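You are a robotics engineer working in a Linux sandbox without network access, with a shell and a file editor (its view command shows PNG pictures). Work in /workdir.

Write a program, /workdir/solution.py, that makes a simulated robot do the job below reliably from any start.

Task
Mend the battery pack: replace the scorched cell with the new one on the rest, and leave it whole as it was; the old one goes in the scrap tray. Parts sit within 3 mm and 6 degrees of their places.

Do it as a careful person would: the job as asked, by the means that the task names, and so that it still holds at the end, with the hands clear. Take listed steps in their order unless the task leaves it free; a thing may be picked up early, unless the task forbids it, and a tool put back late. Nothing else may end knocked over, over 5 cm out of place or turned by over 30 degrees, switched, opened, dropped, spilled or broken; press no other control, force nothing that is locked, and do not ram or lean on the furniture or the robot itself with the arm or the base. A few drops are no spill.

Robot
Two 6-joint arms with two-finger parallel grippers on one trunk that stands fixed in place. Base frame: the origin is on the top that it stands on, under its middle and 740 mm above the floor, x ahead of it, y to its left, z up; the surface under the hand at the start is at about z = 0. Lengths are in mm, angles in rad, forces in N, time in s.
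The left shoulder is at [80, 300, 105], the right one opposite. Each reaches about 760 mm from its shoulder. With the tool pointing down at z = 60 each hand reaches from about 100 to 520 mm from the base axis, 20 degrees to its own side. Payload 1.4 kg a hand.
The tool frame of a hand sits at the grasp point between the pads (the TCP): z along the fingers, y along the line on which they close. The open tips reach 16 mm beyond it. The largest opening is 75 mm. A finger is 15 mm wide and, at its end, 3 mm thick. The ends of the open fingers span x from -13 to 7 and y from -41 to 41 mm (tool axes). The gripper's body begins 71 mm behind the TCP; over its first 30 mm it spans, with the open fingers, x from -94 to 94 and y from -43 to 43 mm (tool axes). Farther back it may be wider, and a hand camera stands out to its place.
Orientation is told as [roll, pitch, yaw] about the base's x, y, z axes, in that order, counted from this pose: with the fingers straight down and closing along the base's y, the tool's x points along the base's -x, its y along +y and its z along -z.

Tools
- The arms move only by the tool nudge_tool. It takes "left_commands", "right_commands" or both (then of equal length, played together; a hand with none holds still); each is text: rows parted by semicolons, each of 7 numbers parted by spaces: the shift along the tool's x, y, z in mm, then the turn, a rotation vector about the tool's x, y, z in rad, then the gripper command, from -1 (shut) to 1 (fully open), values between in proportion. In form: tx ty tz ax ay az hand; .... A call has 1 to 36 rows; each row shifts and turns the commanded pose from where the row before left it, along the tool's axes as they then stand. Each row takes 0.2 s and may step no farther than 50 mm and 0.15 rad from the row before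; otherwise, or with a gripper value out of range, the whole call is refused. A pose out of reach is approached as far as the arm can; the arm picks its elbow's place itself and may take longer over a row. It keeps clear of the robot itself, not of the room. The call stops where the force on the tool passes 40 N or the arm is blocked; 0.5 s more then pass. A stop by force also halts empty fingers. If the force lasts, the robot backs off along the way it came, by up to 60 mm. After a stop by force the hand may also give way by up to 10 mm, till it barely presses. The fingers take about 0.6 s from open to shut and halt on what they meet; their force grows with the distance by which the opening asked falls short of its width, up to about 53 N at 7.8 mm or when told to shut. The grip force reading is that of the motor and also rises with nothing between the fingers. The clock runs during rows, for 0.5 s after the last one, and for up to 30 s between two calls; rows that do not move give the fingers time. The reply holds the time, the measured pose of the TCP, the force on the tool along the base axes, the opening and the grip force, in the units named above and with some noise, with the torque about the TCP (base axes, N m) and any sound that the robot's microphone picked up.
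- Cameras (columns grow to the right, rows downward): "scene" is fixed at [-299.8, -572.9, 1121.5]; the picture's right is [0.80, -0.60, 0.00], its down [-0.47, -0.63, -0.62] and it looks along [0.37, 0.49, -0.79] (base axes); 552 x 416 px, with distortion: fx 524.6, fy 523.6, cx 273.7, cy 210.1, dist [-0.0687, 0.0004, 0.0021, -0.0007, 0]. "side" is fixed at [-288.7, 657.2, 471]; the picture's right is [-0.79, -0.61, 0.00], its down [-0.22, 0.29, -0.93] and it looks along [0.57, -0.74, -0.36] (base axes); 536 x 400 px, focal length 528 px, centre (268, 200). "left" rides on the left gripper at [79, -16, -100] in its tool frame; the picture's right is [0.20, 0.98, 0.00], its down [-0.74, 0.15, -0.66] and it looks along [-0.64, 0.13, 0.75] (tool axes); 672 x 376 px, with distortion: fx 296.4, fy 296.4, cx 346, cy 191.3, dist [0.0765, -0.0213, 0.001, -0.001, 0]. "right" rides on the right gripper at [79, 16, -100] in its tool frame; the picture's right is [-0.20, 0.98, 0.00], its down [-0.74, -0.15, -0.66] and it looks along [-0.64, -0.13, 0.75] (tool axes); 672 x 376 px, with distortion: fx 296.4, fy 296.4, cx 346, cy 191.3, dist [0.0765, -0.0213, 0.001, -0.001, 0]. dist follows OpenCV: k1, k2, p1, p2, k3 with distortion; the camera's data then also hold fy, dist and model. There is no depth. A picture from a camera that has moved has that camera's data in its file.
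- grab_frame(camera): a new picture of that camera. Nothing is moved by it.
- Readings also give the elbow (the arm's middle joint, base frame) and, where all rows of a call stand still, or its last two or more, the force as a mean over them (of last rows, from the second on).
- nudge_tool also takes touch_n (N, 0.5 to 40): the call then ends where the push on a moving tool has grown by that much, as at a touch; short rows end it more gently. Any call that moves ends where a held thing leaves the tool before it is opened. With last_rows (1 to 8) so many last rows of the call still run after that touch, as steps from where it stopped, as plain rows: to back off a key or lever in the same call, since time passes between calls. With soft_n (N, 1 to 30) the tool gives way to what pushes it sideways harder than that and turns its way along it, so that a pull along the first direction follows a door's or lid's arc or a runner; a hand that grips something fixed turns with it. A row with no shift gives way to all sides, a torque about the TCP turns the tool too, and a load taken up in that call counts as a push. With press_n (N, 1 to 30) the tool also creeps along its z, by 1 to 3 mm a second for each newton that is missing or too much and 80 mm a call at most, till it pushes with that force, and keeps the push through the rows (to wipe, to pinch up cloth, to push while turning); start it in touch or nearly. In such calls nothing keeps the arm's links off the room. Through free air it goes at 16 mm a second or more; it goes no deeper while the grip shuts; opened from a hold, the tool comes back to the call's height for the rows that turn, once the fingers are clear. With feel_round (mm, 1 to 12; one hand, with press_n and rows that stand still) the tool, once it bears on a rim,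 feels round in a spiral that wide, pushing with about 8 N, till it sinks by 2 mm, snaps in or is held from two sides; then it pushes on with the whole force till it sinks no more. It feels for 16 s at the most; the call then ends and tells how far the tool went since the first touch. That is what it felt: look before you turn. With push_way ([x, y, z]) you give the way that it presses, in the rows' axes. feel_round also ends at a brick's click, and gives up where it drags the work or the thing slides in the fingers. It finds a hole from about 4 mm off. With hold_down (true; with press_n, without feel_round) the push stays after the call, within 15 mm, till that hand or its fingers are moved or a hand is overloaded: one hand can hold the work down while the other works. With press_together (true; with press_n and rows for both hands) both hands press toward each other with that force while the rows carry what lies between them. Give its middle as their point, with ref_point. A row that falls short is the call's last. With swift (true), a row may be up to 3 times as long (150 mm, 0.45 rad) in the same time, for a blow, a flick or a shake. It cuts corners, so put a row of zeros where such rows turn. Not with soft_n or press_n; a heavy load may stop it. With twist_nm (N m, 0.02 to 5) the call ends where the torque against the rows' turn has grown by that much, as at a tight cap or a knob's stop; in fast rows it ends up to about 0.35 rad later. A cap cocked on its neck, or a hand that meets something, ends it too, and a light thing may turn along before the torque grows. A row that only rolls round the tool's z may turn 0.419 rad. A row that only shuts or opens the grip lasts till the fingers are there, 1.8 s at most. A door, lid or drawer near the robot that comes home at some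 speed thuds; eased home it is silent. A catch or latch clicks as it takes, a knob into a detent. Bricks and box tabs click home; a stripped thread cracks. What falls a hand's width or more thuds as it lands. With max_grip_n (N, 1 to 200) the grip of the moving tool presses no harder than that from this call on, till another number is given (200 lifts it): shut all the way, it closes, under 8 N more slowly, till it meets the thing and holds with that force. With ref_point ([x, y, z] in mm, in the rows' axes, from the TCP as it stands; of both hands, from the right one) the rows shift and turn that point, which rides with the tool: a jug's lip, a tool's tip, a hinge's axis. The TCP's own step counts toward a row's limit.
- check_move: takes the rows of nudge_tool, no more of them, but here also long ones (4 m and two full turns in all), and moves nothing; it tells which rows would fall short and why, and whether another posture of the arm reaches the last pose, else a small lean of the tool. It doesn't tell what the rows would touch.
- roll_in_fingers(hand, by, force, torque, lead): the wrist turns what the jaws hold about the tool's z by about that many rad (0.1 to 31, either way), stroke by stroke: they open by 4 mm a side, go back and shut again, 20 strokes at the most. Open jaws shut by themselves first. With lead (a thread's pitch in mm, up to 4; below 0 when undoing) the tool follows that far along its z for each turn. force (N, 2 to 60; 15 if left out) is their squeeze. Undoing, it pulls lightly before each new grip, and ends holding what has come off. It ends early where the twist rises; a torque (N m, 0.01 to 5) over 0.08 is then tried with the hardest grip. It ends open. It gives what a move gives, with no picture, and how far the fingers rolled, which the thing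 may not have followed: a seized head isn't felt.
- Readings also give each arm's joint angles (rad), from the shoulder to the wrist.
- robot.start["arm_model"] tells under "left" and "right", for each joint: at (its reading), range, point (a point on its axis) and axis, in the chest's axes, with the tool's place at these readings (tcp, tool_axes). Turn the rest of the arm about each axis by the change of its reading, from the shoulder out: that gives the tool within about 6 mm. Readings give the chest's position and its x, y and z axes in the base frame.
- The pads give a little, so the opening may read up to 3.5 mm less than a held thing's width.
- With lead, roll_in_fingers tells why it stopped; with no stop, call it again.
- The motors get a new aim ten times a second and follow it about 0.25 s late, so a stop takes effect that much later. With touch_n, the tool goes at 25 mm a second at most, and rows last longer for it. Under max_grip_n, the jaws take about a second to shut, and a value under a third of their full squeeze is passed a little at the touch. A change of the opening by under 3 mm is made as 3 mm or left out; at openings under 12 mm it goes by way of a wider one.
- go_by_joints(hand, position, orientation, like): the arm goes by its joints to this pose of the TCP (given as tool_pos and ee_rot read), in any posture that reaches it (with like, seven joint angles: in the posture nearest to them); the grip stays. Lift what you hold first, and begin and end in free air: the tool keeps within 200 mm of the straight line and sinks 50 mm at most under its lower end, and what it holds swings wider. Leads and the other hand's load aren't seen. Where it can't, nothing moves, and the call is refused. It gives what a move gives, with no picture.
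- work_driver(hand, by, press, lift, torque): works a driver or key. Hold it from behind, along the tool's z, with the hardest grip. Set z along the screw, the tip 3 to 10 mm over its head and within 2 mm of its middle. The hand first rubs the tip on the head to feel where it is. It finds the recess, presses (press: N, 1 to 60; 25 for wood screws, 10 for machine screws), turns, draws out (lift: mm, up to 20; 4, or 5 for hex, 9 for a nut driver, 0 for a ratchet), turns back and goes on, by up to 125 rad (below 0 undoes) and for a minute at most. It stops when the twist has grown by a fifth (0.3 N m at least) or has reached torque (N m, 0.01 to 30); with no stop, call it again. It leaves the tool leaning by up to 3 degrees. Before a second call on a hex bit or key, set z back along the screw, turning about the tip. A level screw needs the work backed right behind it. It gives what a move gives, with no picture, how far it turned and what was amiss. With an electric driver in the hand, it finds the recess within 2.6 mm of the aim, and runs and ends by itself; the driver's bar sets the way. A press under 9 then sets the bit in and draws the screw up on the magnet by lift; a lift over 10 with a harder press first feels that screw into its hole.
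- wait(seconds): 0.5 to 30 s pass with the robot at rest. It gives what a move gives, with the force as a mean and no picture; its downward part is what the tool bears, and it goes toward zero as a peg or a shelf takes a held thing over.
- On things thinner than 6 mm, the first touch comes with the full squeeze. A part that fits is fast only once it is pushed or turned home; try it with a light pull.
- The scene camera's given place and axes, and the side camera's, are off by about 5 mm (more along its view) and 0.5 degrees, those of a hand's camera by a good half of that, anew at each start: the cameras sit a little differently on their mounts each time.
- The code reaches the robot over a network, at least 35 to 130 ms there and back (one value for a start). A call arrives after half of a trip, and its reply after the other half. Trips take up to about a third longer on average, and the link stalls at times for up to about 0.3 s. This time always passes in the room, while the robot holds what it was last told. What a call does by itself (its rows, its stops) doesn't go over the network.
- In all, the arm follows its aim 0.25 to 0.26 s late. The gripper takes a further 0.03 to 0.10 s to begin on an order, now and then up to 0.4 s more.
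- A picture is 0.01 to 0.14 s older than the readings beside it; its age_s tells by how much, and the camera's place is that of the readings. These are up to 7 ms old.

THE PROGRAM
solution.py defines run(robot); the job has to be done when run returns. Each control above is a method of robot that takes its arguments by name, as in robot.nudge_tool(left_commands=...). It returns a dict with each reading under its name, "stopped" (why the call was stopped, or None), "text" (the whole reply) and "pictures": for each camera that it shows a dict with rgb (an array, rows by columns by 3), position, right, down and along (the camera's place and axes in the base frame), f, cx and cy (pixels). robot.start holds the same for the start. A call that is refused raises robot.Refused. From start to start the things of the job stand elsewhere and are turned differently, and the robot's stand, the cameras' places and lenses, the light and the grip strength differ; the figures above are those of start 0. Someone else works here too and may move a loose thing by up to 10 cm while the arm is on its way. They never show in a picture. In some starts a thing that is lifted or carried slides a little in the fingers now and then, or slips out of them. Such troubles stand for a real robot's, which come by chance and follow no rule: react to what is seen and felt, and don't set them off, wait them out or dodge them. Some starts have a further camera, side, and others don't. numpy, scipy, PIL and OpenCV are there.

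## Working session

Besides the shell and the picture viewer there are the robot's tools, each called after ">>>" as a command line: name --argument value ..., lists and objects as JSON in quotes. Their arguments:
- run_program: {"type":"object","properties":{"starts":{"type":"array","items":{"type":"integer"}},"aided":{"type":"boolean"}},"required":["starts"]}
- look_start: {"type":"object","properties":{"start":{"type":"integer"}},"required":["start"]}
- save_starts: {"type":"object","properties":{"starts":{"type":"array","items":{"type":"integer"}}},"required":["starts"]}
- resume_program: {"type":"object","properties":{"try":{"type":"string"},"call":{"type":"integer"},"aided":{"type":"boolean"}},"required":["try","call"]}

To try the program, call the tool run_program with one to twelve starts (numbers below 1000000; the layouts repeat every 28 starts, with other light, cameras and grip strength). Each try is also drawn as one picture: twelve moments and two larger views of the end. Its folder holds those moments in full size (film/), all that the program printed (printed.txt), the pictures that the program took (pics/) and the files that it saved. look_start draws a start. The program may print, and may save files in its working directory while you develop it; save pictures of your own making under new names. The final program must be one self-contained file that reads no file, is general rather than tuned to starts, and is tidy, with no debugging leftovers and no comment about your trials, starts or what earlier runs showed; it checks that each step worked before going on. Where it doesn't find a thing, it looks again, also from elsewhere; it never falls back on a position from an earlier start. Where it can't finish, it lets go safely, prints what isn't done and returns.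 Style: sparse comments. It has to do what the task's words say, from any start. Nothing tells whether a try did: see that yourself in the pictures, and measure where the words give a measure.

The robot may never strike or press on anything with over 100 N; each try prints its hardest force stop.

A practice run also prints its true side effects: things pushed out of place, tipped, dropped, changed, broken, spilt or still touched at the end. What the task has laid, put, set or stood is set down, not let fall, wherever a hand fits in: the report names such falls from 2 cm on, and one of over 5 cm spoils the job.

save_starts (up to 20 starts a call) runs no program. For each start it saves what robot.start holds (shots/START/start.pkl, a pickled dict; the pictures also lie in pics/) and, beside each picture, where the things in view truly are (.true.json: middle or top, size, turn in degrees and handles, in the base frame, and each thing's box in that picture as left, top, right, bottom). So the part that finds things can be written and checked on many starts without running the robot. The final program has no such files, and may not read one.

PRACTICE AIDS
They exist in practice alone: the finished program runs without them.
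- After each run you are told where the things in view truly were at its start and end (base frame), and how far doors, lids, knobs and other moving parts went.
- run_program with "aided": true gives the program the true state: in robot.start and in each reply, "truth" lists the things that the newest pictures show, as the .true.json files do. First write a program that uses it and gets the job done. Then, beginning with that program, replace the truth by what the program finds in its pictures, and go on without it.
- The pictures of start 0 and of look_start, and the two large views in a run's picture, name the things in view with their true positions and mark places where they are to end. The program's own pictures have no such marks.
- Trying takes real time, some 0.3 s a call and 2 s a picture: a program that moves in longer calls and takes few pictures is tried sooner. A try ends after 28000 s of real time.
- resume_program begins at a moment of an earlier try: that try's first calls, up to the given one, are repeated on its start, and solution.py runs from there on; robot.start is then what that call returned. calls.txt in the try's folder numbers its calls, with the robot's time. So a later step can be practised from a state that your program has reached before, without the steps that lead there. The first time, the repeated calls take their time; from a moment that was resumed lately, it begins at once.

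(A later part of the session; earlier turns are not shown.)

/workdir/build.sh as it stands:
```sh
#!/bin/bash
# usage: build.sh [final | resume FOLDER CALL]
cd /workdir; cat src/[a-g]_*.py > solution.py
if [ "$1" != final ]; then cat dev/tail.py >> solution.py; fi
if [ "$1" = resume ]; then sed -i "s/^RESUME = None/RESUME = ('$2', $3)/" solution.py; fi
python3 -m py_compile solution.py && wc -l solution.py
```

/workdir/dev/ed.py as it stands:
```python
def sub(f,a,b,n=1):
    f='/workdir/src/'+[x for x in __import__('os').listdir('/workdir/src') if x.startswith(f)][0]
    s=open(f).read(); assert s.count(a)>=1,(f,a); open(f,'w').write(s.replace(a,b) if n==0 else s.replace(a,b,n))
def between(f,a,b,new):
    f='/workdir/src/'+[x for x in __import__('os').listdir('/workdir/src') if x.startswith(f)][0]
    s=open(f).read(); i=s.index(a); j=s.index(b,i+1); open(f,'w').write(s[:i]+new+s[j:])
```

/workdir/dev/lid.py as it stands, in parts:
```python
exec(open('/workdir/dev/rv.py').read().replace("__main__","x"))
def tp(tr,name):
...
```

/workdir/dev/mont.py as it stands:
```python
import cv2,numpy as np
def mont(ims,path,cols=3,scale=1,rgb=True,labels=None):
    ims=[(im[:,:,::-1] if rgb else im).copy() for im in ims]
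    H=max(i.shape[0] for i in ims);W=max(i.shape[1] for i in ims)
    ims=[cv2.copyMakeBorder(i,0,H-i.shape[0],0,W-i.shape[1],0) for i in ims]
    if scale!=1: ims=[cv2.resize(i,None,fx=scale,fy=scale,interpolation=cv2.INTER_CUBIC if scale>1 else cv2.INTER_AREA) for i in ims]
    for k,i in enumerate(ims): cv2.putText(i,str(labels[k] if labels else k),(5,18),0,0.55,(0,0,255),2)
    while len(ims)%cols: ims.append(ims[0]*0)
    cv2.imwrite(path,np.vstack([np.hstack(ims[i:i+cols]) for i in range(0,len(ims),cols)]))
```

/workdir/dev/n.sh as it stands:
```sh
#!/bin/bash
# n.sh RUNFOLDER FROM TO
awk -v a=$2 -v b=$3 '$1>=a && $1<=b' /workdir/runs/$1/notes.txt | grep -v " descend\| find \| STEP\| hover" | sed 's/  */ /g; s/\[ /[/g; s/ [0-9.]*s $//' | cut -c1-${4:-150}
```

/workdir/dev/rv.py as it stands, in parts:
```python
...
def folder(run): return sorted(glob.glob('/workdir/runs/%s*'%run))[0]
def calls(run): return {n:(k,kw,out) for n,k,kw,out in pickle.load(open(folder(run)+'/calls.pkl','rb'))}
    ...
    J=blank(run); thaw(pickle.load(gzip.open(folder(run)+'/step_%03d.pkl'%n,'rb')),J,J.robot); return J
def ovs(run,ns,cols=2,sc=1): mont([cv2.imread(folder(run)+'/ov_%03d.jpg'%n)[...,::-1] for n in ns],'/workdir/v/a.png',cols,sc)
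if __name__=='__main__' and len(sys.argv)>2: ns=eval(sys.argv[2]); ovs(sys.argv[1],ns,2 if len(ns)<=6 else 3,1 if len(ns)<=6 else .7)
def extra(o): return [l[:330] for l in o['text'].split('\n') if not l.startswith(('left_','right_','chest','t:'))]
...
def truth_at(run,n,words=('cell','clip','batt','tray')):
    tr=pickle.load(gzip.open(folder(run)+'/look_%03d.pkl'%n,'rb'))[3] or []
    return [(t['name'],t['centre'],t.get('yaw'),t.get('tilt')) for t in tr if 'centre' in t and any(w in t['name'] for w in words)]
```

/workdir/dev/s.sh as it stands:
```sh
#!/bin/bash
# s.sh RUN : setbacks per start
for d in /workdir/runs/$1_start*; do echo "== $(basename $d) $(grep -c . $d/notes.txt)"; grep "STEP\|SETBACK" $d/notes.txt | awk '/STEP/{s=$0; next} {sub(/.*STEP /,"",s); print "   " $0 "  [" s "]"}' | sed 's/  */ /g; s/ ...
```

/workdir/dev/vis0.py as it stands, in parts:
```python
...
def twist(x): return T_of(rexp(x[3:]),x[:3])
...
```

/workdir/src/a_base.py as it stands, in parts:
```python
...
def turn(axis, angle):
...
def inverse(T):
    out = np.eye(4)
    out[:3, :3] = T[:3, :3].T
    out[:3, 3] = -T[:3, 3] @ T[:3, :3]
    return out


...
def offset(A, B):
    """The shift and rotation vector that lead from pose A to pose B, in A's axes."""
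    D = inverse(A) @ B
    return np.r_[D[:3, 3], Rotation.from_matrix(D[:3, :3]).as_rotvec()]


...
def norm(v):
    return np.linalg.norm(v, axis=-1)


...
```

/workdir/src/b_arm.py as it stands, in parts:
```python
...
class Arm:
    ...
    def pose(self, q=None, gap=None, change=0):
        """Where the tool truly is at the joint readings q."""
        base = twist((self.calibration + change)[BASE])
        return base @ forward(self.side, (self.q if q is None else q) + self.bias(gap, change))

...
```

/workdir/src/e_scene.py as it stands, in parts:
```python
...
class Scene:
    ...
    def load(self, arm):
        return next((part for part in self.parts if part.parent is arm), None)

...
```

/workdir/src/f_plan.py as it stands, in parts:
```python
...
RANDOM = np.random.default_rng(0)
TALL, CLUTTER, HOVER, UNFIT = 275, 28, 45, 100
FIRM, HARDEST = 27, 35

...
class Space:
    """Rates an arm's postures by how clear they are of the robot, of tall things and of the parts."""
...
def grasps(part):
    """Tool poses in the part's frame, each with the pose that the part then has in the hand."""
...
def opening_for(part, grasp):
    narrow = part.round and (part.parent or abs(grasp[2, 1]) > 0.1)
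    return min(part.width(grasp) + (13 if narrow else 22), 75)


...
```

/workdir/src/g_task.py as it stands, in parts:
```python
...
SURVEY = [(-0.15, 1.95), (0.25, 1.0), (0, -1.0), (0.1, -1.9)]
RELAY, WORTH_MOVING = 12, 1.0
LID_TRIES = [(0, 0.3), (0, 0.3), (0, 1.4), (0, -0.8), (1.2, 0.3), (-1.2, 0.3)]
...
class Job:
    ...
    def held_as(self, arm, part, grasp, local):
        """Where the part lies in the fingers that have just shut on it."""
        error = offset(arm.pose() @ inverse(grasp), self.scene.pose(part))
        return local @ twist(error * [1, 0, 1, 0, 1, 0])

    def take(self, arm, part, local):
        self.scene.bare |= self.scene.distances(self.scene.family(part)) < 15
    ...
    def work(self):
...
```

```bash
cd /workdir; python3 dev/rv.py 037_start23 "[172,174,187,199,210,224]"; python3 - <<'E'
exec(open('/workdir/dev/rv.py').read().replace("__main__","x"))
for n in (10,172,174,187,199,210,224):
    print(n, truth_at('037_start23',n,('new','rest','spare')))
import pickle,gzip
tr=pickle.load(gzip.open(folder('037_start23')+'/look_172.pkl','rb'))[3]
for t in tr:
    if any(w in t['name'] for w in ('new','rest','spare')): print(t)
E
```

```text
10 [('rest', [397.0, 107.0, 7.0], -69.0, 0)]
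172 [('rest', [397.0, 107.0, 7.0], -69.0, 0)]
174 [('rest', [397.0, 107.0, 7.0], -69.0, 0)]
187 [('rest', [401.0, 109.0, 7.0], -70.0, 0)]
199 [('rest', [404.0, 111.0, 7.0], -70.0, 0)]
210 [('rest', [405.0, 112.0, 7.0], -70.0, 0)]
224 [('rest', [402.0, 111.0, 7.0], -68.0, 0)]
{'name': 'rest', 'centre': [397.0, 107.0, 7.0], 'size': [80.0, 50.0, 14.0], 'yaw': -69.0, 'tilt': 0, 'foot_top_z': [0.0, 14.0]}
```

View /workdir/v/a.png

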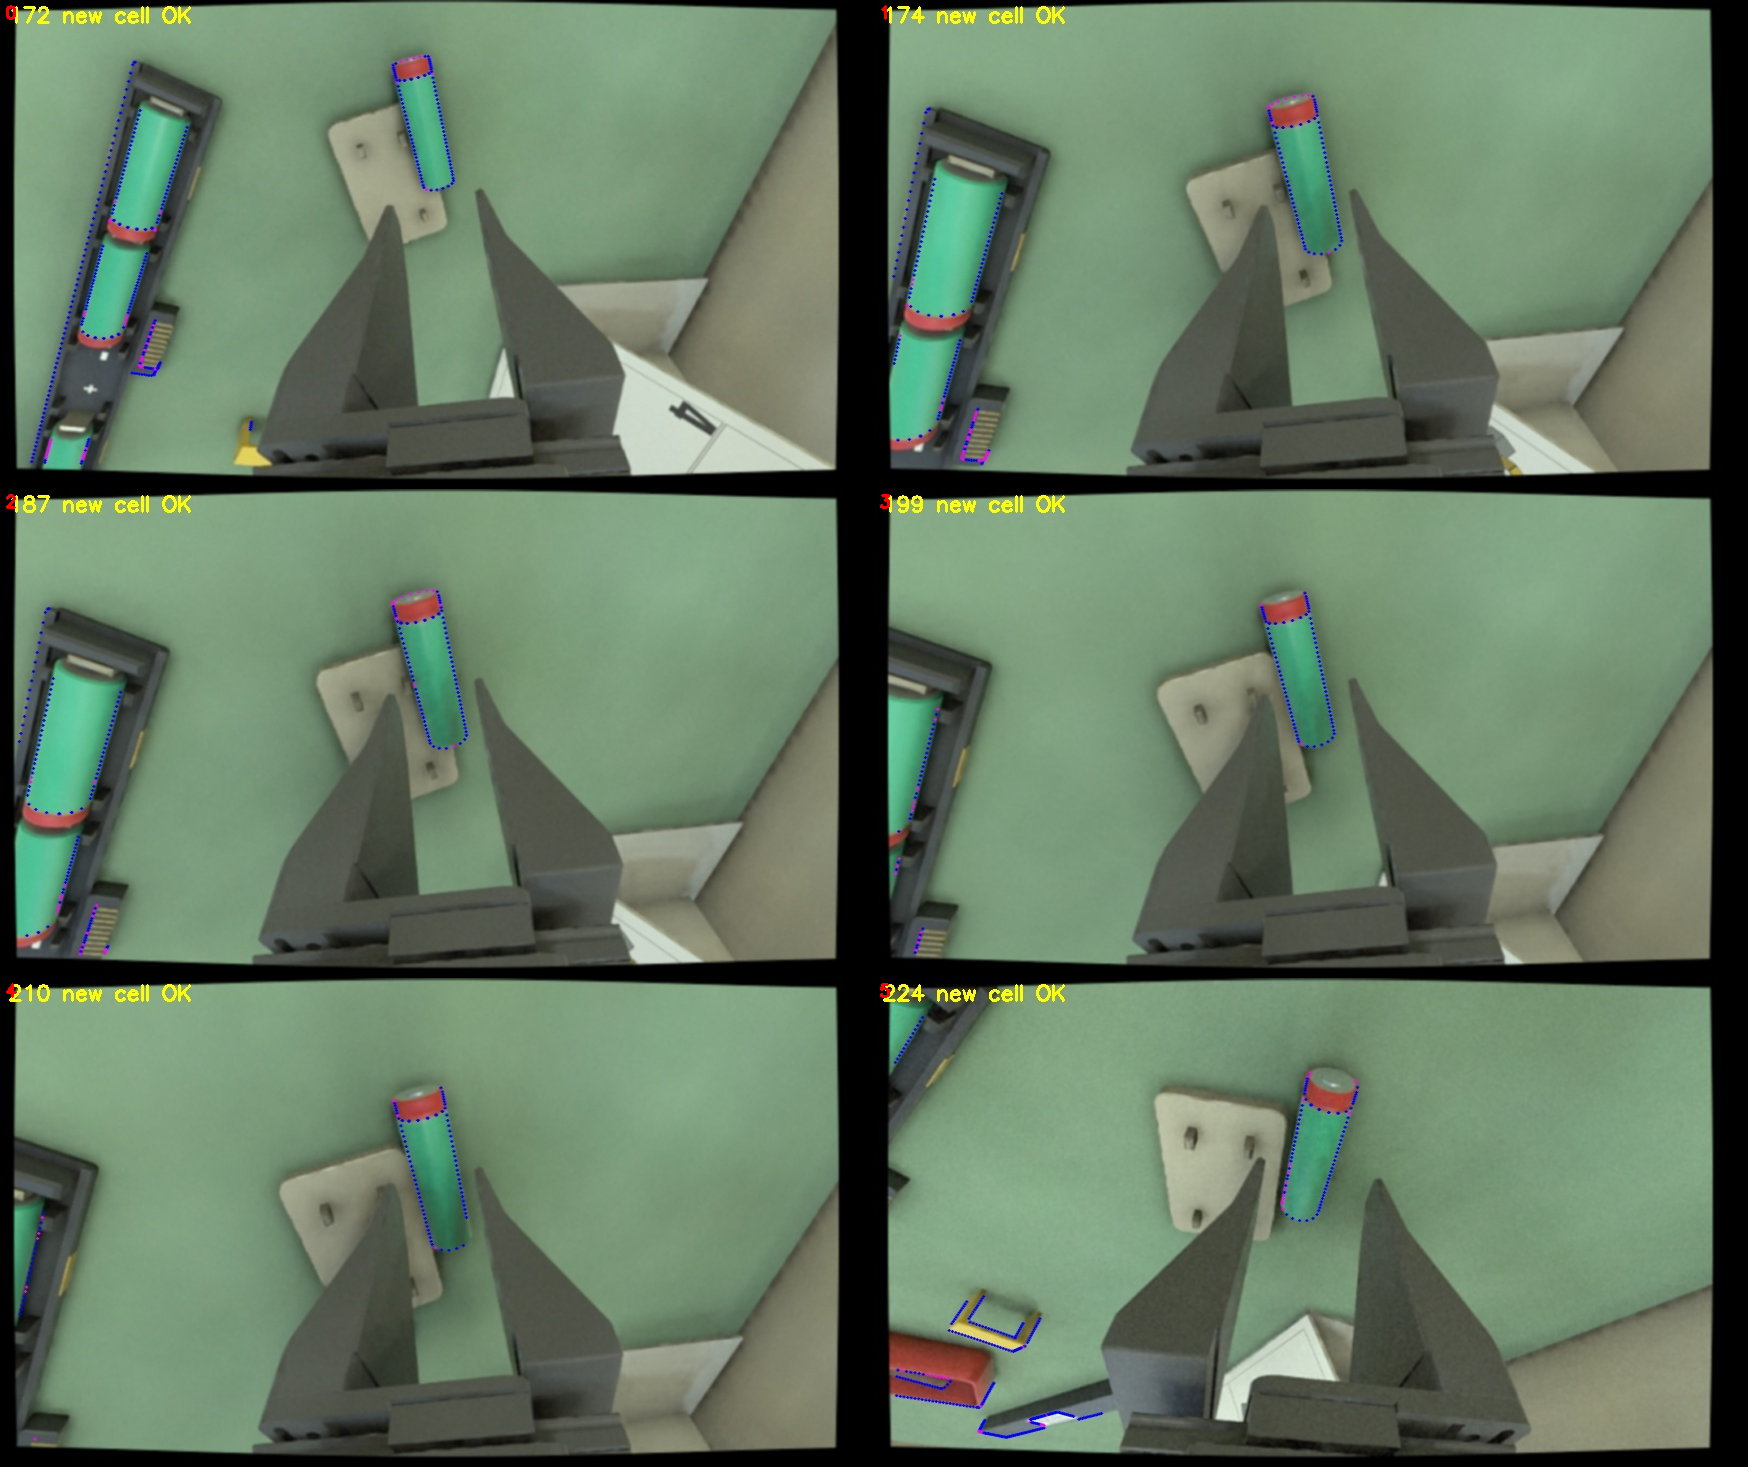

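```bash
cd /workdir; ls shots | wc -l; python3 - <<'E'
import json,glob,numpy as np,os
for s in sorted(int(x) for x in os.listdir('shots')):
    if s>=28: continue
    T={}
    for f in glob.glob('shots/%d/pics/*.true.json'%s):
        d=json.load(open(f)); d=d if isinstance(d,list) else d.get('things',d)
        for t in d:
            if isinstance(t,dict) and 'centre' in t: T[t['name']]=t
    r=T.get('rest'); 
    cs=[t for n,t in T.items() if 'cell' in n and 'scor' not in n]
    if not r or not cs: print(s,list(T)); continue
    c=min(cs,key=lambda t:np.linalg.norm(np.subtract(t['centre'],r['centre'])))
    a=np.radians(r['yaw']); d=np.subtract(c['centre'],r['centre']); 
    print(s,c['name'],'in rest: %.0f %.0f z %.0f'%(d[0]*np.cos(a)+d[1]*np.sin(a),-d[0]*np.sin(a)+d[1]*np.cos(a),c['centre'][2]),'yaw',c.get('yaw',0)-r['yaw'],'tilt',c.get('tilt'))
E
grep -h "close_on.* cell .* 75" runs/0[23]*/notes.txt | wc -l; grep -l "close_on.* cell .* 75" runs/0[23]*/notes.txt
```

```text
28
0 cell in rest: 67 68 z 9 yaw 184.0 tilt 0
1 cell in rest: 131 -198 z 9 yaw 115.0 tilt 0
2 cell in rest: -109 3 z 9 yaw 92.0 tilt 0
3 cell in rest: 90 53 z 9 yaw -24.0 tilt 0
4 ['battery shell', 'cell', 'battery lid', 'lid clip', 'orange keycap', 'thumb nut', 'switch plate', 'keycap board', 'purple keycap', 'scrap tray', 'red keycap', 'leaflet', 'blue keycap', 'green keycap']
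5 cell in rest: -81 -18 z 9 yaw 62.0 tilt 0
6 cell in rest: 56 -84 z 9 yaw 9.0 tilt 0
7 cell in rest: -91 52 z 9 yaw 58.0 tilt 4
8 cell in rest: -79 65 z 9 yaw 150.0 tilt 0
9 cell in rest: 226 -101 z 9 yaw -29.0 tilt 0
10 cell in rest: -36 94 z 9 yaw -9.0 tilt 69
11 cell in rest: 216 -181 z 9 yaw 182.0 tilt 0
12 cell in rest: -69 148 z 9 yaw -49.0 tilt 0
13 cell in rest: 12 -95 z 9 yaw 87.0 tilt 0
14 cell in rest: 20 82 z 9 yaw 207.0 tilt 0
15 cell in rest: 73 -91 z 9 yaw 243.0 tilt 0
16 ['battery shell', 'cell', 'battery lid', 'lid clip', 'orange keycap', 'thumb nut', 'switch plate', 'keycap board', 'purple keycap', 'red keycap', 'blue keycap', 'green keycap', 'yellow keycap', 'scrap tray']
17 cell in rest: -83 -65 z 9 yaw -70.0 tilt 0
18 cell in rest: -95 56 z 9 yaw 65.0 tilt 0
19 cell in rest: 81 -142 z 9 yaw 186.0 tilt 0
20 cell in rest: -23 -47 z 12 yaw 109.0 tilt 7
21 ['battery shell', 'cell', 'battery lid', 'lid clip', 'leaflet', 'scrap tray']
22 ['battery shell', 'cell', 'battery lid', 'lid clip', 'thumb nut', 'switch plate', 'keycap board', 'purple keycap', 'green keycap', 'orange keycap', 'blue keycap', 'yellow keycap', 'red keycap', 'scrap tray']
23 cell in rest: -28 24 z 15 yaw 179.0 tilt 0
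24 cell in rest: 173 40 z 9 yaw 266.0 tilt 0
25 cell in rest: -52 -82 z 9 yaw 201.0 tilt 0
26 cell in rest: -60 138 z 9 yaw 61.0 tilt 0
27 cell in rest: 116 -4 z 9 yaw 41.0 tilt 0
0
```

```bash
cd /workdir; cat src/b_arm.py
```

```text
# ---------------------------------------------------------------- moving a soft arm

STIFFNESS = np.array([80, 80, 80, 10, 10, 10]) * 1e3
FRICTION = np.array([7, 22, 19, 18, 20, 13]) * 1e-3
BACKLASH = np.array([2.7, 0.5, 0.0, 1.0, 2.0, 2.0]) * 1e-3
# An arm's calibration: joint offsets, posture-bound joint errors, backlash, base pose, camera mount.
OFFSETS, DRIFT, SLACK, BASE, MOUNT = (slice(i, i + 6) for i in range(0, 30, 6))
CALIBRATION_SPREAD = np.r_[[0.02] * 3, [0.06] * 3, np.array([1.2, 1.5, 1.5, 4, 3, 2]) * 1e-3, [8e-4] * 6,
                           [5] * 3, [0.012] * 3, [2, 2, 3], [0.006] * 3]
FINGER = np.array([(-3, 1.5, 9, 7), (-5, 3, -5, 11), (-8, 6, -22, 15), (-12, 10, -45, 21), (-38, 6, -50, 17),
                   (-15, 12, -65, 24), (-66, 8, -68, 19)])
PALM = np.array([(-20, 18, -85, 30), (-20, -18, -85, 30), (-62, 16, -89, 30), (-62, -16, -89, 30),
                 (-42, 0, -125, 36), (-40, 0, -157, 36), (79, -16, -112, 26), (30, -8, -115, 15),
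                 (-83, 0, -76, 14)] + [(x, y, -76, 14) for x in (-83, -46, -8) for y in (-31, 31)])
LIMBS = np.array([(5, 0, 50, 48), (-5, 0, 22, 52), (195, 0, 60, 38), (145, 0, 60, 38), (95, 0, 60, 38),
                  (45, 0, 50, 42), (0, 0, 0, 48), (0, 0, 195, 42), (0, 0, 130, 42), (0, 0, 65, 42)])
SPHERE_FRAMES = [6] * (2 * len(FINGER) + len(PALM)) + [4, 3, 2, 2, 2, 2, 2, 1, 1, 1]
# The robot counts an arm as blocked that lags much farther behind its aim than this.
LONGEST_LAG, WIDEST_LAG = 104, np.repeat([0.172, 0.33], 3)
JOINT_SETS = [list(s) for n in range(1, 7) for s in itertools.combinations(range(6), n)]


def read_pose(reply, name):
    roll, pitch, yaw = reply[name + '_ee_rot']
    return shift(*reply[name + '_tool_pos']) @ turn(Z, yaw) @ turn(Y, pitch) @ turn(X, roll) @ DOWN


class Arm:
    def __init__(self, robot, name, side):
        self.robot, self.name, self.side = robot, name, side
        self.calibration = np.zeros(30)
        self.lead = np.array([FRICTION, -FRICTION])
        self.gap = np.zeros(6)
        self.q = self.aim = self.read_joints(robot.start)
        self.other, self.in_step = None, False
        self.width = self.opening = robot.start[name + '_gripper_width']
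        self.sounds, self.gain = '', np.ones(3)
        self.held_width = self.weight = self.force = 0
        picture = robot.start['pictures'][name]
        u, _, v = np.linalg.svd(np.array([picture[k] for k in ('right', 'down', 'along')]).T)
        camera = shift(*picture['position'])
        camera[:3, :3] = u @ v
        self.mount = inverse(forward(side, self.q)) @ camera

    def read_joints(self, reply):
        r, s = reply[self.name + '_joint angles'], self.side
        q = np.array([-s * r[0], r[1], r[3] - np.pi / 2, r[4], s * (r[5] - np.pi / 2), -s * r[6]])
        T = forward(s, q)
        weights = np.repeat([1 / 0.15, 1 / 0.001], 3)
        error = (offset(T, read_pose(reply, self.name)).reshape(2, 3) @ T[:3, :3].T).ravel() * weights
        J = jacobian(s, q) * weights[:, None]
        return q + np.linalg.solve(J.T @ J + np.eye(6) / 0.0006 ** 2, J.T @ error)

    def refresh(self, reply):
        q = self.read_joints(reply)
        self.gap = np.clip(self.gap + (q - self.q) / BACKLASH.max(), -1, 1)
        self.q, self.width = q, reply[self.name + '_gripper_width']
        self.sounds += str(reply.get('heard') or '')

    def bias(self, gap=None, change=0):
        c = self.calibration + change
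        return c[OFFSETS] + c[DRIFT] - (BACKLASH + c[SLACK]) * (self.gap if gap is None else gap)

    def pose(self, q=None, gap=None, change=0):
        """Where the tool truly is at the joint readings q."""
        base = twist((self.calibration + change)[BASE])
        return base @ forward(self.side, (self.q if q is None else q) + self.bias(gap, change))

    def spheres(self, q=None, width=None):
        """Centres and radii that cover the arm: where it truly is, and where the robot takes it to be."""
        q = self.q if q is None else q
        frames = np.array([twist(self.calibration[BASE]) @ chain(self.side, q + self.bias()), chain(self.side, q)])
        finger = FINGER + [0, (self.width if width is None else width) / 2, 0, 0]
        balls = np.vstack([finger, finger * [1, -1, 1, 1], PALM * [1, self.side, 1, 1], LIMBS])
        spheres = (frames[:, SPHERE_FRAMES] @ (balls * [1, 1, 1, 0] + [0, 0, 0, 1])[..., None])[..., 0]
        spheres[..., 3] = balls[:, 3]
        return spheres

    def joints(self, T):
        """The joint readings that put the tool at T, or None."""
        q = backward(self.side, inverse(twist(self.calibration[BASE])) @ T)
        return None if q is None or joint_room(q - self.bias()) < 0 else q - self.bias()

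    def send(self, aims, still=1):
        """Commands joint aims as rows, and keeps account of the commanded pose that they add up to."""
        stops = [self.aim]
        for aim in np.clip(np.reshape(aims, (-1, 6)), LOWER, UPPER):
            step = offset(forward(self.side, stops[-1]), forward(self.side, aim))
            stops += list(np.linspace(stops[-1], aim, int(max(norm(step[:3]) / 42, norm(step[3:]) / 0.13)) + 2)[1:])
        stops += stops[-1:] * still
        for i in range(0, len(stops) - 1, 36):
            self.command(stops[i:i + 37])

    def command(self, stops):
        poses, grip = [forward(self.side, q) for q in stops], np.clip(self.opening / 37.5 - 1, -1, 1)
        rows = [offset(a, b) for a, b in zip(poses, poses[1:])]
        text = '; '.join(' '.join('%.5f' % v for v in (*row, grip)) for row in rows)
        reply = self.robot.nudge_tool(**{self.name + '_commands': text})
        self.aim, lost = stops[-1], reply[self.name + '_gripper_width'] < self.held_width - 5
        for arm in self, self.other:
            arm.refresh(reply)
            if reply['stopped'] or lost:
                arm.in_step = False
            if reply['stopped']:
                arm.aim, arm.force = arm.q, 0
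        if lost and not reply['stopped']:
            self.aim, self.force = self.q + self.leading(0), 0
        if lost or reply['stopped']:
            raise Setback('the %s hand %s' % (self.name, 'lost its load' if lost else 'was held up'))
        if short := re.search(r'out of reach.*?row (\d+).*?short by ([\d.]+) mm', reply['text']):
            row = min(int(short[1]), len(rows))
            missing = min(1, float(short[2]) / (norm(rows[row - 1][:3]) + 0.1))
            self.aim, self.in_step = stops[row] + (stops[row - 1] - stops[row]) * missing, False
            raise Shortfall('the %s arm came too near the rest of the robot' % self.name)

    def reset_aim(self):
        """Makes the robot's commanded pose known again; needs free air."""
        T = forward(self.side, np.clip(self.q, LOWER, UPPER))
        angles = Rotation.from_matrix((T @ DOWN)[:3, :3]).as_euler('xyz')
        try:
            self.refresh(self.robot.go_by_joints(hand=self.name, position=T[:3, 3].tolist(),
                                                 orientation=angles.tolist()))
            self.aim, self.in_step = backward(self.side, T), True
        except self.robot.Refused:
            pass

    def grip(self, opening):
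        self.opening, self.held_width, self.weight = opening, 0, 0
        self.send([], still=4)
        self.held_width = self.width if opening == 0 else 0

    def let_go(self):
        """Opens the fingers, but not so far that they wedge themselves between walls."""
        width = self.width
        self.grip(min(width + 14, 75))
        if self.width < self.opening - 2:
            self.grip((width + self.width) / 2 + 0.7)

    def leading(self, way):
        """How far the aim has to lead each joint to move it up, down or, at way 0, not at all."""
        return self.lead.mean(0) + way * (self.lead[0] - self.lead[1]) / 2 + self.give(self.q, self.weight)

    def give(self, q, force):
        return jacobian(self.side, q)[2] * force / STIFFNESS

    def learn_lead(self, way, extra=0):
        seen = np.clip((self.aim - self.q - self.give(self.q, self.weight) + extra) * way, 0, 2.5 * FRICTION) * way
        for j in np.flatnonzero(way * self.in_step):
            self.lead[int(way[j] < 0), j] += 0.35 * (seen[j] - self.lead[int(way[j] < 0), j])

    def follow(self, path, pace=30, free=True):
        """Runs through joint waypoints at about `pace` mm a row."""
        path = np.array([self.q] + list(path))
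        poses = [forward(self.side, q) for q in path]
        steps = np.array([offset(a, b) for a, b in zip(poses, poses[1:])])
        along = np.r_[0, np.cumsum(np.maximum(norm(steps[:, :3]), 280 * norm(steps[:, 3:])) + 1e-6)]
        count = np.arange(int(along[-1] / pace) + 3) + 1
        speed = np.minimum(1, np.minimum(count / 2.5, count[::-1] / 4))
        marks = np.cumsum(speed) / speed.sum() * along[-1]
        stops = np.array([np.interp(marks, along, joint) for joint in path.T]).T
        rates = np.diff(stops, axis=0, prepend=[self.q])
        ways = np.clip(rates / (0.08 * abs(rates).max(1, keepdims=True) + 1e-4), -1, 1)
        self.force = 0
        self.send(stops + self.leading(ways))
        way = np.trunc(ways[-1])
        self.gap = np.where(way != 0, way, self.gap)
        if free and along[-1] > 10:
            self.learn_lead(way)

    def line(self, goal, pace=20, free=True):
        start = self.pose()
        step = offset(start, goal)
        path = [self.joints(start @ twist(step * t)) for t in np.linspace(0, 1, int(norm(step[:3]) / 8) + 2)[1:]]
        if any(q is None for q in path):
            raise Setback('a pose is out of reach')
        self.follow(path, pace, free)

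    def settle(self, goal, tolerance, points=((0, 0, 0),), tries=5):
        """Trims single joints till the given tool points are in place; the others rest on their friction."""
        def error():
            T = self.pose()
            spin = T[:3, :3] @ offset(T, goal)[3:]
            return (apply(goal, points) - apply(T, points)) * [1, 1, 0.4], spin * 25

        for _ in range(tries):
            gaps, spin = error()
            if max(norm(gaps).max(), norm(spin)) < tolerance:
                return True
            blocks = [jacobian(self.side, self.q + self.bias(), p) for p in points]
            J = np.vstack([b[:3] * [[1], [1], [0.4]] for b in blocks] + [blocks[0][3:] * 25])
            wanted = np.r_[gaps.ravel(), spin]
            options = []
            for chosen in JOINT_SETS:
                step = np.zeros(6)
                step[chosen] = np.linalg.lstsq(J[:, chosen], wanted, rcond=None)[0]
                noise = np.sum((J[:, chosen] * 0.0007) ** 2) + np.sum((J * step * 0.12) ** 2)
                options.append((np.sum((wanted - J @ step) ** 2) + noise, step))
            step = min(options, key=lambda option: option[0])[1]
            way, before = np.sign(step), self.q
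            step += abs(way) * (way - self.gap) * (BACKLASH + self.calibration[SLACK])
            self.send([self.q + step + self.leading(way) - way * 0.001])
            self.learn_lead(way, way * 0.002 * (way * (self.q - before) < 0.0007))
        gaps, spin = error()
        return max(norm(gaps).max(), norm(spin)) < tolerance

    def dip(self, depth, rows=3):
        """Goes down by the shoulder alone, which is more repeatable than a move of all joints."""
        way = np.eye(6)[1]
        step = way * depth / -jacobian(self.side, self.q)[2, 1]
        self.send([self.q + self.leading(way) + step * t for t in np.linspace(0, 1, rows + 1)])

    def pushing(self, q, force):
        """The aim at which the tool, held up at q, pushes upward with that force, and the share that can be had."""
        give = self.give(q, force)
        lead = self.leading(0) + give + 0.5 * FRICTION * np.clip(give / 0.02, -1, 1)
        lag = norm(apply(forward(self.side, q + lead) - forward(self.side, q), [0, 0, -60]))
        room = np.minimum(np.where(lead > 0, UPPER - q, q - LOWER).clip(0) + 0.03, WIDEST_LAG)
        share = 1 / max(1, lag / LONGEST_LAG, (abs(lead) / room).max())
        return q + share * lead, share

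    def push(self, force, q=None, rows=3):
        """Pushes as hard as asked, or else as hard as the robot allows."""
        aim, self.force = self.pushing(self.q if q is None else q, force)[0], force
        with contextlib.suppress(Shortfall):
            self.send(np.linspace(self.aim, aim, rows + 1)[1:])

    def ease_off(self):
        if self.force:
            self.send(np.linspace(self.aim, self.q + self.leading(0), 4)[1:])
            self.force = 0
```

```bash
cd /workdir; cp -r src dev/src_bak5; python3 - <<'E'
exec(open('/workdir/dev/ed.py').read())
sub('f','''    options = []
    for arm in scene.arms:
        space = Space(scene, arm, 0, scene.shell, alone=True, without=part)
        for grasp, local in grasps(part):
            space.width = opening_for(part, grasp)
            cost = space.work(pose @ grasp) + 4 * abs(grasp[2, 1]) + 3 * abs(local[1, 0])
''','''    # Something unseen may lie against a cell: where its sides could not be had, its ends are tried in turn.
    tries = [abs(pose[:3, 0] @ T[:3, 1]) < 0.7 for _, T in scene.failed if norm((T - pose)[:3, 3]) < 40]
    options, by_ends = [], -2 * RELAY if part.round and 2 * sum(tries) > len(tries) else 3
    for arm in scene.arms:
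        space = Space(scene, arm, 0, scene.shell, alone=True, without=part)
        for grasp, local in grasps(part):
            space.width = opening_for(part, grasp)
            cost = space.work(pose @ grasp) + 4 * abs(grasp[2, 1]) + by_ends * abs(local[1, 0])
''')
sub('f','TALL, CLUTTER, HOVER, UNFIT = 275, 28, 45, 100\n','TALL, CLUTTER, HOVER = 275, 28, 45\nUNFIT, RELAY = 100, 12\n')
sub('g','RELAY, WORTH_MOVING = 12, 1.0','WORTH_MOVING = 1.0')
sub('g','''        error = offset(arm.pose() @ inverse(grasp), self.scene.pose(part))
        return local @ twist(error * [1, 0, 1, 0, 1, 0])
''','''        error = offset(arm.pose() @ inverse(grasp), self.scene.pose(part))
        closing = abs(local[1, :3]).round()
        return local @ twist(error * np.r_[1 - closing, closing])
''')
E
./build.sh; dev/s.sh 037 12 | grep -v "^[-0-9 ]*$" | cut -c1-140
```

```text
1995 solution.py
== 037_start19 328
 50 166.2 the right arm came too near the rest of the robot [take off a clip]
 148 378.4 the right arm came too near the rest of the robot [take out the scorched cell]
 227 517.5 the lid did not go on [put on the lid]
== 037_start20 331
 24 104.1 the pack is not where it was [take off a clip]
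 149 384.9 the left arm came too near the rest of the robot [lay the scorched cell in the tray]
 192 461.3 the new cell is not home [put in the new cell]
== 037_start22 308
 157 372.1 the pack is not where it was [put in the new cell]
 185 410.2 the lid has moved [put on the lid]
== 037_start23 295
 136 317.8 the right hand lost its load [take out the scorched cell]
 179 395.3 the fingers missed the new cell [put in the new cell]
 191 415.5 the fingers missed the new cell [put in the new cell]
 205 432.6 the fingers did not get round the new cell [put in the new cell]
 218 448.7 the fingers did not get round the new cell [put in the new cell]
 228 467.7 the fingers did not get round the new cell [put in the new cell]
 243 491.5 the fingers did not get round the new cell [put in the new cell]
 254 511.3 the fingers did not get round the new cell [put in the new cell]
 271 536.9 the fingers did not get round the new cell [put in the new cell]
== 037_start24 323
 212 466.4 the clip has moved [put on a clip]
== 037_start25 290
== 037_start26 297
== 037_start27 294
```

```bash
cd /workdir; dev/n.sh 037_start19 43 56 150; echo ...; dev/n.sh 037_start19 140 152 150; echo ...; dev/n.sh 037_start20 143 156 150; python3 - <<'E'
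exec(open('/workdir/dev/rv.py').read().replace("__main__","x"))
for run,n in (('037_start19',50),('037_start19',148),('037_start20',149)):
    C=calls(run); k,kw,o=C[n]; print(run,n,extra(o)[:4])
E
```

```text
 43 146.1 look l pack OK [0.2 0.3 -0.5] [0. 0.1 -0. ] conn+lid+clip+clip 0.83 0.2s lid(6,-1,1|-1)
 44 147.6 settle True [-0.6 -0.1 1.2] [0.3 -0.1 0.2]
 46 151.2 push l -35 [173. -92.3 32.8] F [-1. 0. 32.] other z 446.0 [-1. 1. 0.]
 46 151.2 close_on right clip T(2,0,11|180,t24) 62.9
 49 164.3 look r pack OK [0.8 -2.5 10.4] [0.1 0.5 0.1] lid+clip 0.93; scra 1.00 0.2s lid(5,-1,1|-0)
 50 166.2 ! nudge_tool None None REACH
 50 166.2 SETBACK the right arm came too near the rest of the robot
 50 166.2 recover
 50 166.2 withdraw
 53 170.2 pull_out clip
 55 194.0 hold_down left lid T(19,-4,24|-71,t29) 0
...
141 356.9 look l pack OK [2.6 1.3 0.6] [0.2 -0.1 -0. ] pack+conn+cell 0.71; scra 0.98; clip 0.59
141 356.9 pull_out scorched cell scrap tray .
142 364.5 hold_down right cell T(3,-4,23|-71,t29) 0
144 371.9 look r pack OK [-0.7 -1.2 -0. ] [0. -0. -0.1] pack+conn+cell+cell+cell+scor 0.73; scra 1.00; new 1.00; lid 0.69; clip 0.88 0.2s cel(5,-2,1|-
146 374.7 look r pack OK [-0.9 -0. 0.6] [0. 0.2 -0.2] pack+conn+cell+cell+cell+scor 0.76; scra 0.98; new 1.00; lid 0.72; clip 0.98 0.3s cel(5,-2,1|-1)
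146 374.7 settle True [-0.3 0.1 0.2] [-0. -0.3 -0.3]
148 378.4 ! nudge_tool None None REACH
148 378.4 SETBACK the right arm came too near the rest of the robot
148 378.4 push r -35 [165.5 -111.8 30.4] F [0. -0. 23.] other z 448.0 [-0. 1. 3.]
148 378.4 close_on left scorched cell T(7,-0,12|-0,t24) 30.8
151 388.2 look l pack OK [0.5 -2.1 0.5] [-0.3 -0.1 0.1] pack+conn+cell+cell+scor 0.78; scra 1.00; clip 0.96 0.2s cel(5,-2,1|-1)
...
143 374.7 push r 16 [283.1 -12.2 30.8] F [1. -3. -10.] other z 27.3 [-1. -0. 34.]
144 375.9 push r 19 [281.9 11.3 78. ] F [-0. -1. -2.] other z 27.1 [-0. 1. 33.]
145 377.9 withdraw
148 381.8 look l pack OK [-0.3 -1.1 0.1] [-0. 0.1 0.2] pack+conn+cell+cell+cell 0.77; scra 0.94; scor 0.92; lid 1.00 0.3s cel(-10,-1,0|1)
149 384.9 ! nudge_tool None None REACH
149 384.9 SETBACK the left arm came too near the rest of the robot
149 384.9 recover
149 384.9 withdraw
151 392.8 lay_down right scrap tray T(0,0,13|-90,t0)
153 395.2 look r scrap tray OK [0.1 -1. 0.1] [-0.2 -0. -0.1] scor 0.64; pack+cell 0.90; scra 0.92 0.2s sco(-9,-4,2|1)
154 397.7 settle True [-0.2 0.4 -0. ] [0.3 -0.2 -0.5]
155 399.5 release right . T(225,-138,13|-46,t0) .
156 401.1 grip r 31 30.7
037_start19 50 ["right hand out of reach, approached as far as the arm can: row 5 (row 5: the arm would meet the robot's body; short by 6.0 mm and 0.0 rad)", "right joints allow a turn about the tool's z of: [0.0, -0.175]"]
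037_start19 148 ["right hand out of reach, approached as far as the arm can: row 4 (row 4: the arm would meet the robot's body; short by 19.0 mm and 0.07 rad)", "right joints allow a turn about the tool's z of: [0.524, 0.0]"]
037_start20 149 ['left hand out of reach, approached as far as the arm can: row 6 (row 6: the arm would meet the other arm; short by 26.0 mm and 0.035 rad)', "left joints allow a turn about the tool's z of: [1.222, 0.0]"]
```

```bash
cd /workdir; dev/n.sh 037_start20 21 30 150; echo ...; dev/n.sh 037_start22 153 162 150; echo ...; dev/n.sh 037_start20 180 204 150; python3 - <<'E'
exec(open('/workdir/dev/rv.py').read().replace("__main__","x"))
mont([cv2.imread(folder(r)+'/ov_%03d.jpg'%n)[...,::-1] for r,n in (('037_start20',24),('037_start22',157),('037_start20',192))],'/workdir/v/a.png',2,0.8)
E
```

```text
 21 61.3 look r pack OK [-0.1 0.5 0.3] [0. 0. -0.] lid+clip 0.83 0.2s lid(-11,-2,0|0)
 22 67.1 pick pack . .
 22 67.1 close_on left pack T(2,0,31|180,t16) 56
 24 104.1 look l pack MISS [0.3 3.9 1.4] [0.3 -0.1 -0. ] new 0.73 1.1s lid(-11,-2,0|0)
 24 104.1 SETBACK the pack is not where it was
 24 104.1 recover
 24 104.1 withdraw
 26 109.7 look l pack OK [-1.6 0.8 2. ] [-0. 0.3 -0.3] lid+clip+clip 0.78 0.2s lid(-13,-4,0|0)
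 26 109.7 pick pack . .
 26 109.7 close_on left pack T(6,-0,30|-0,t16) 56
 28 146.8 look l pack OK [2.3 -2. -2. ] [0.4 -0. -0.1] pack+conn+lid+clip 0.77; scra 0.98 0.2s lid(-12,-2,0|0)
 30 149.2 look l pack OK [0.3 -0. -0.5] [0. -0.1 -0. ] conn+lid+clip 0.79; scra 1.00 0.2s lid(-11,-2,0|0)
...
153 364.6 settle True [0.1 -0.5 0.8] [0. 0. 0.1]
154 366.2 grip r 0 16.8
157 372.1 look r pack MISS [0.4 -0.9 0.9] [-0.2 -0.1 -0. ] new 0.77; lid 1.00; clip 0.98 0.5s new(8,1,-1|0) cel(10,0,0|-0)
157 372.1 SETBACK the pack is not where it was
157 372.1 recover
157 372.1 withdraw
159 374.3 look r pack OK [1.7 0.7 0.4] [-0. -0.1 -0.1] new 0.70; pack+conn+cell 0.76; lid 0.82; clip 1.00 0.2s new(8,1,-1|1) cel(8,1,0|-0)
161 376.3 look r pack OK [-0.3 -0.4 -0.1] [-0. 0.1 0. ] new 0.85; pack+conn+cell 0.95; lid 1.00; clip 0.98 0.2s new(8,2,-2|1) cel(9,1,0|-0)
161 376.3 settle True [1. -0.9 0. ] [-0. 0. 0.1]
161 376.3 lower right new cell T(-34,0,12|180,t0) 12 7
...
180 439.7 press_in left new cell T(-34,0,12|180,t0) 30
182 443.0 push l -10 [281.8 -12.4 32.4] F [2. -0. 12.] other z 435.8 [-0. 0. 2.]
183 444.2 push l -18 [281.2 -12.2 31.1] F [-0. 1. 17.] other z 435.7 [1. -1. 2.]
184 445.5 push l -24 [280.7 -10.9 27.5] F [-2. 2. 22.] other z 435.7 [0. -1. 1.]
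185 446.7 push l -30 [279.7 -9.7 24.5] F [-2. 1. 28.] other z 435.7 [-0. 0. 3.]
186 448.1 push l -3 [281.1 -11.4 29.2] F [-2. 3. 4.] other z 435.7 [-0. -1. 2.]
186 448.1 release left pack T(-34,0,12|180,t0) .
188 451.2 grip l 31 30.7
189 453.2 check_new_cell
192 461.3 look r pack OK [1.6 -1.3 0.8] [-0.2 -0.2 0.6] pack+conn+cell+cell+cell+new 0.85; scra 1.00; lid 0.88; clip 0.84 0.3s cel(-10,-1,0|1)
192 461.3 misfit [1.2 -0.1 -0.5 0.1 0.2 11.4]
192 461.3 SETBACK the new cell is not home
192 461.3 recover
192 461.3 withdraw
192 461.3 hold_down right new cell T(15,-2,28|-90,t19) 0
194 464.6 look r pack OK [0.3 2.2 0.5] [0.3 0.1 -0.1] pack+conn+cell+cell+cell+new 0.77; lid 0.94; clip 0.70 0.2s cel(-11,-1,0|1)
196 467.5 look r pack OK [0.1 -0.7 0.1] [-0.1 0. -0. ] pack+conn+cell+cell+cell+new 0.71; lid 0.74 0.2s cel(-11,-1,0|1)
197 468.9 settle True [-0.2 -0.4 -0.9] [-0.4 -0.1 0.1]
199 472.6 push r -35 [293.2 -29.2 29.1] F [-2. -0. 29.] other z 424.0 [-2. -2. 2.]
199 472.6 withdraw
201 475.9 check_new_cell
203 478.2 look r pack OK [-0.1 -1.1 0.1] [-0.1 -0. 0. ] pack+conn+cell+cell+cell+new 0.85; scra 1.00; lid 0.86; clip 1.00 0.2s cel(-10,-1,0|1)
203 478.2 misfit [-0.5 0. -0.8 -0.5 -0. -0.1]
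203 478.2 pick lid pack .
204 482.3 close_on left lid T(2,-0,14|-0,t0) 56
```

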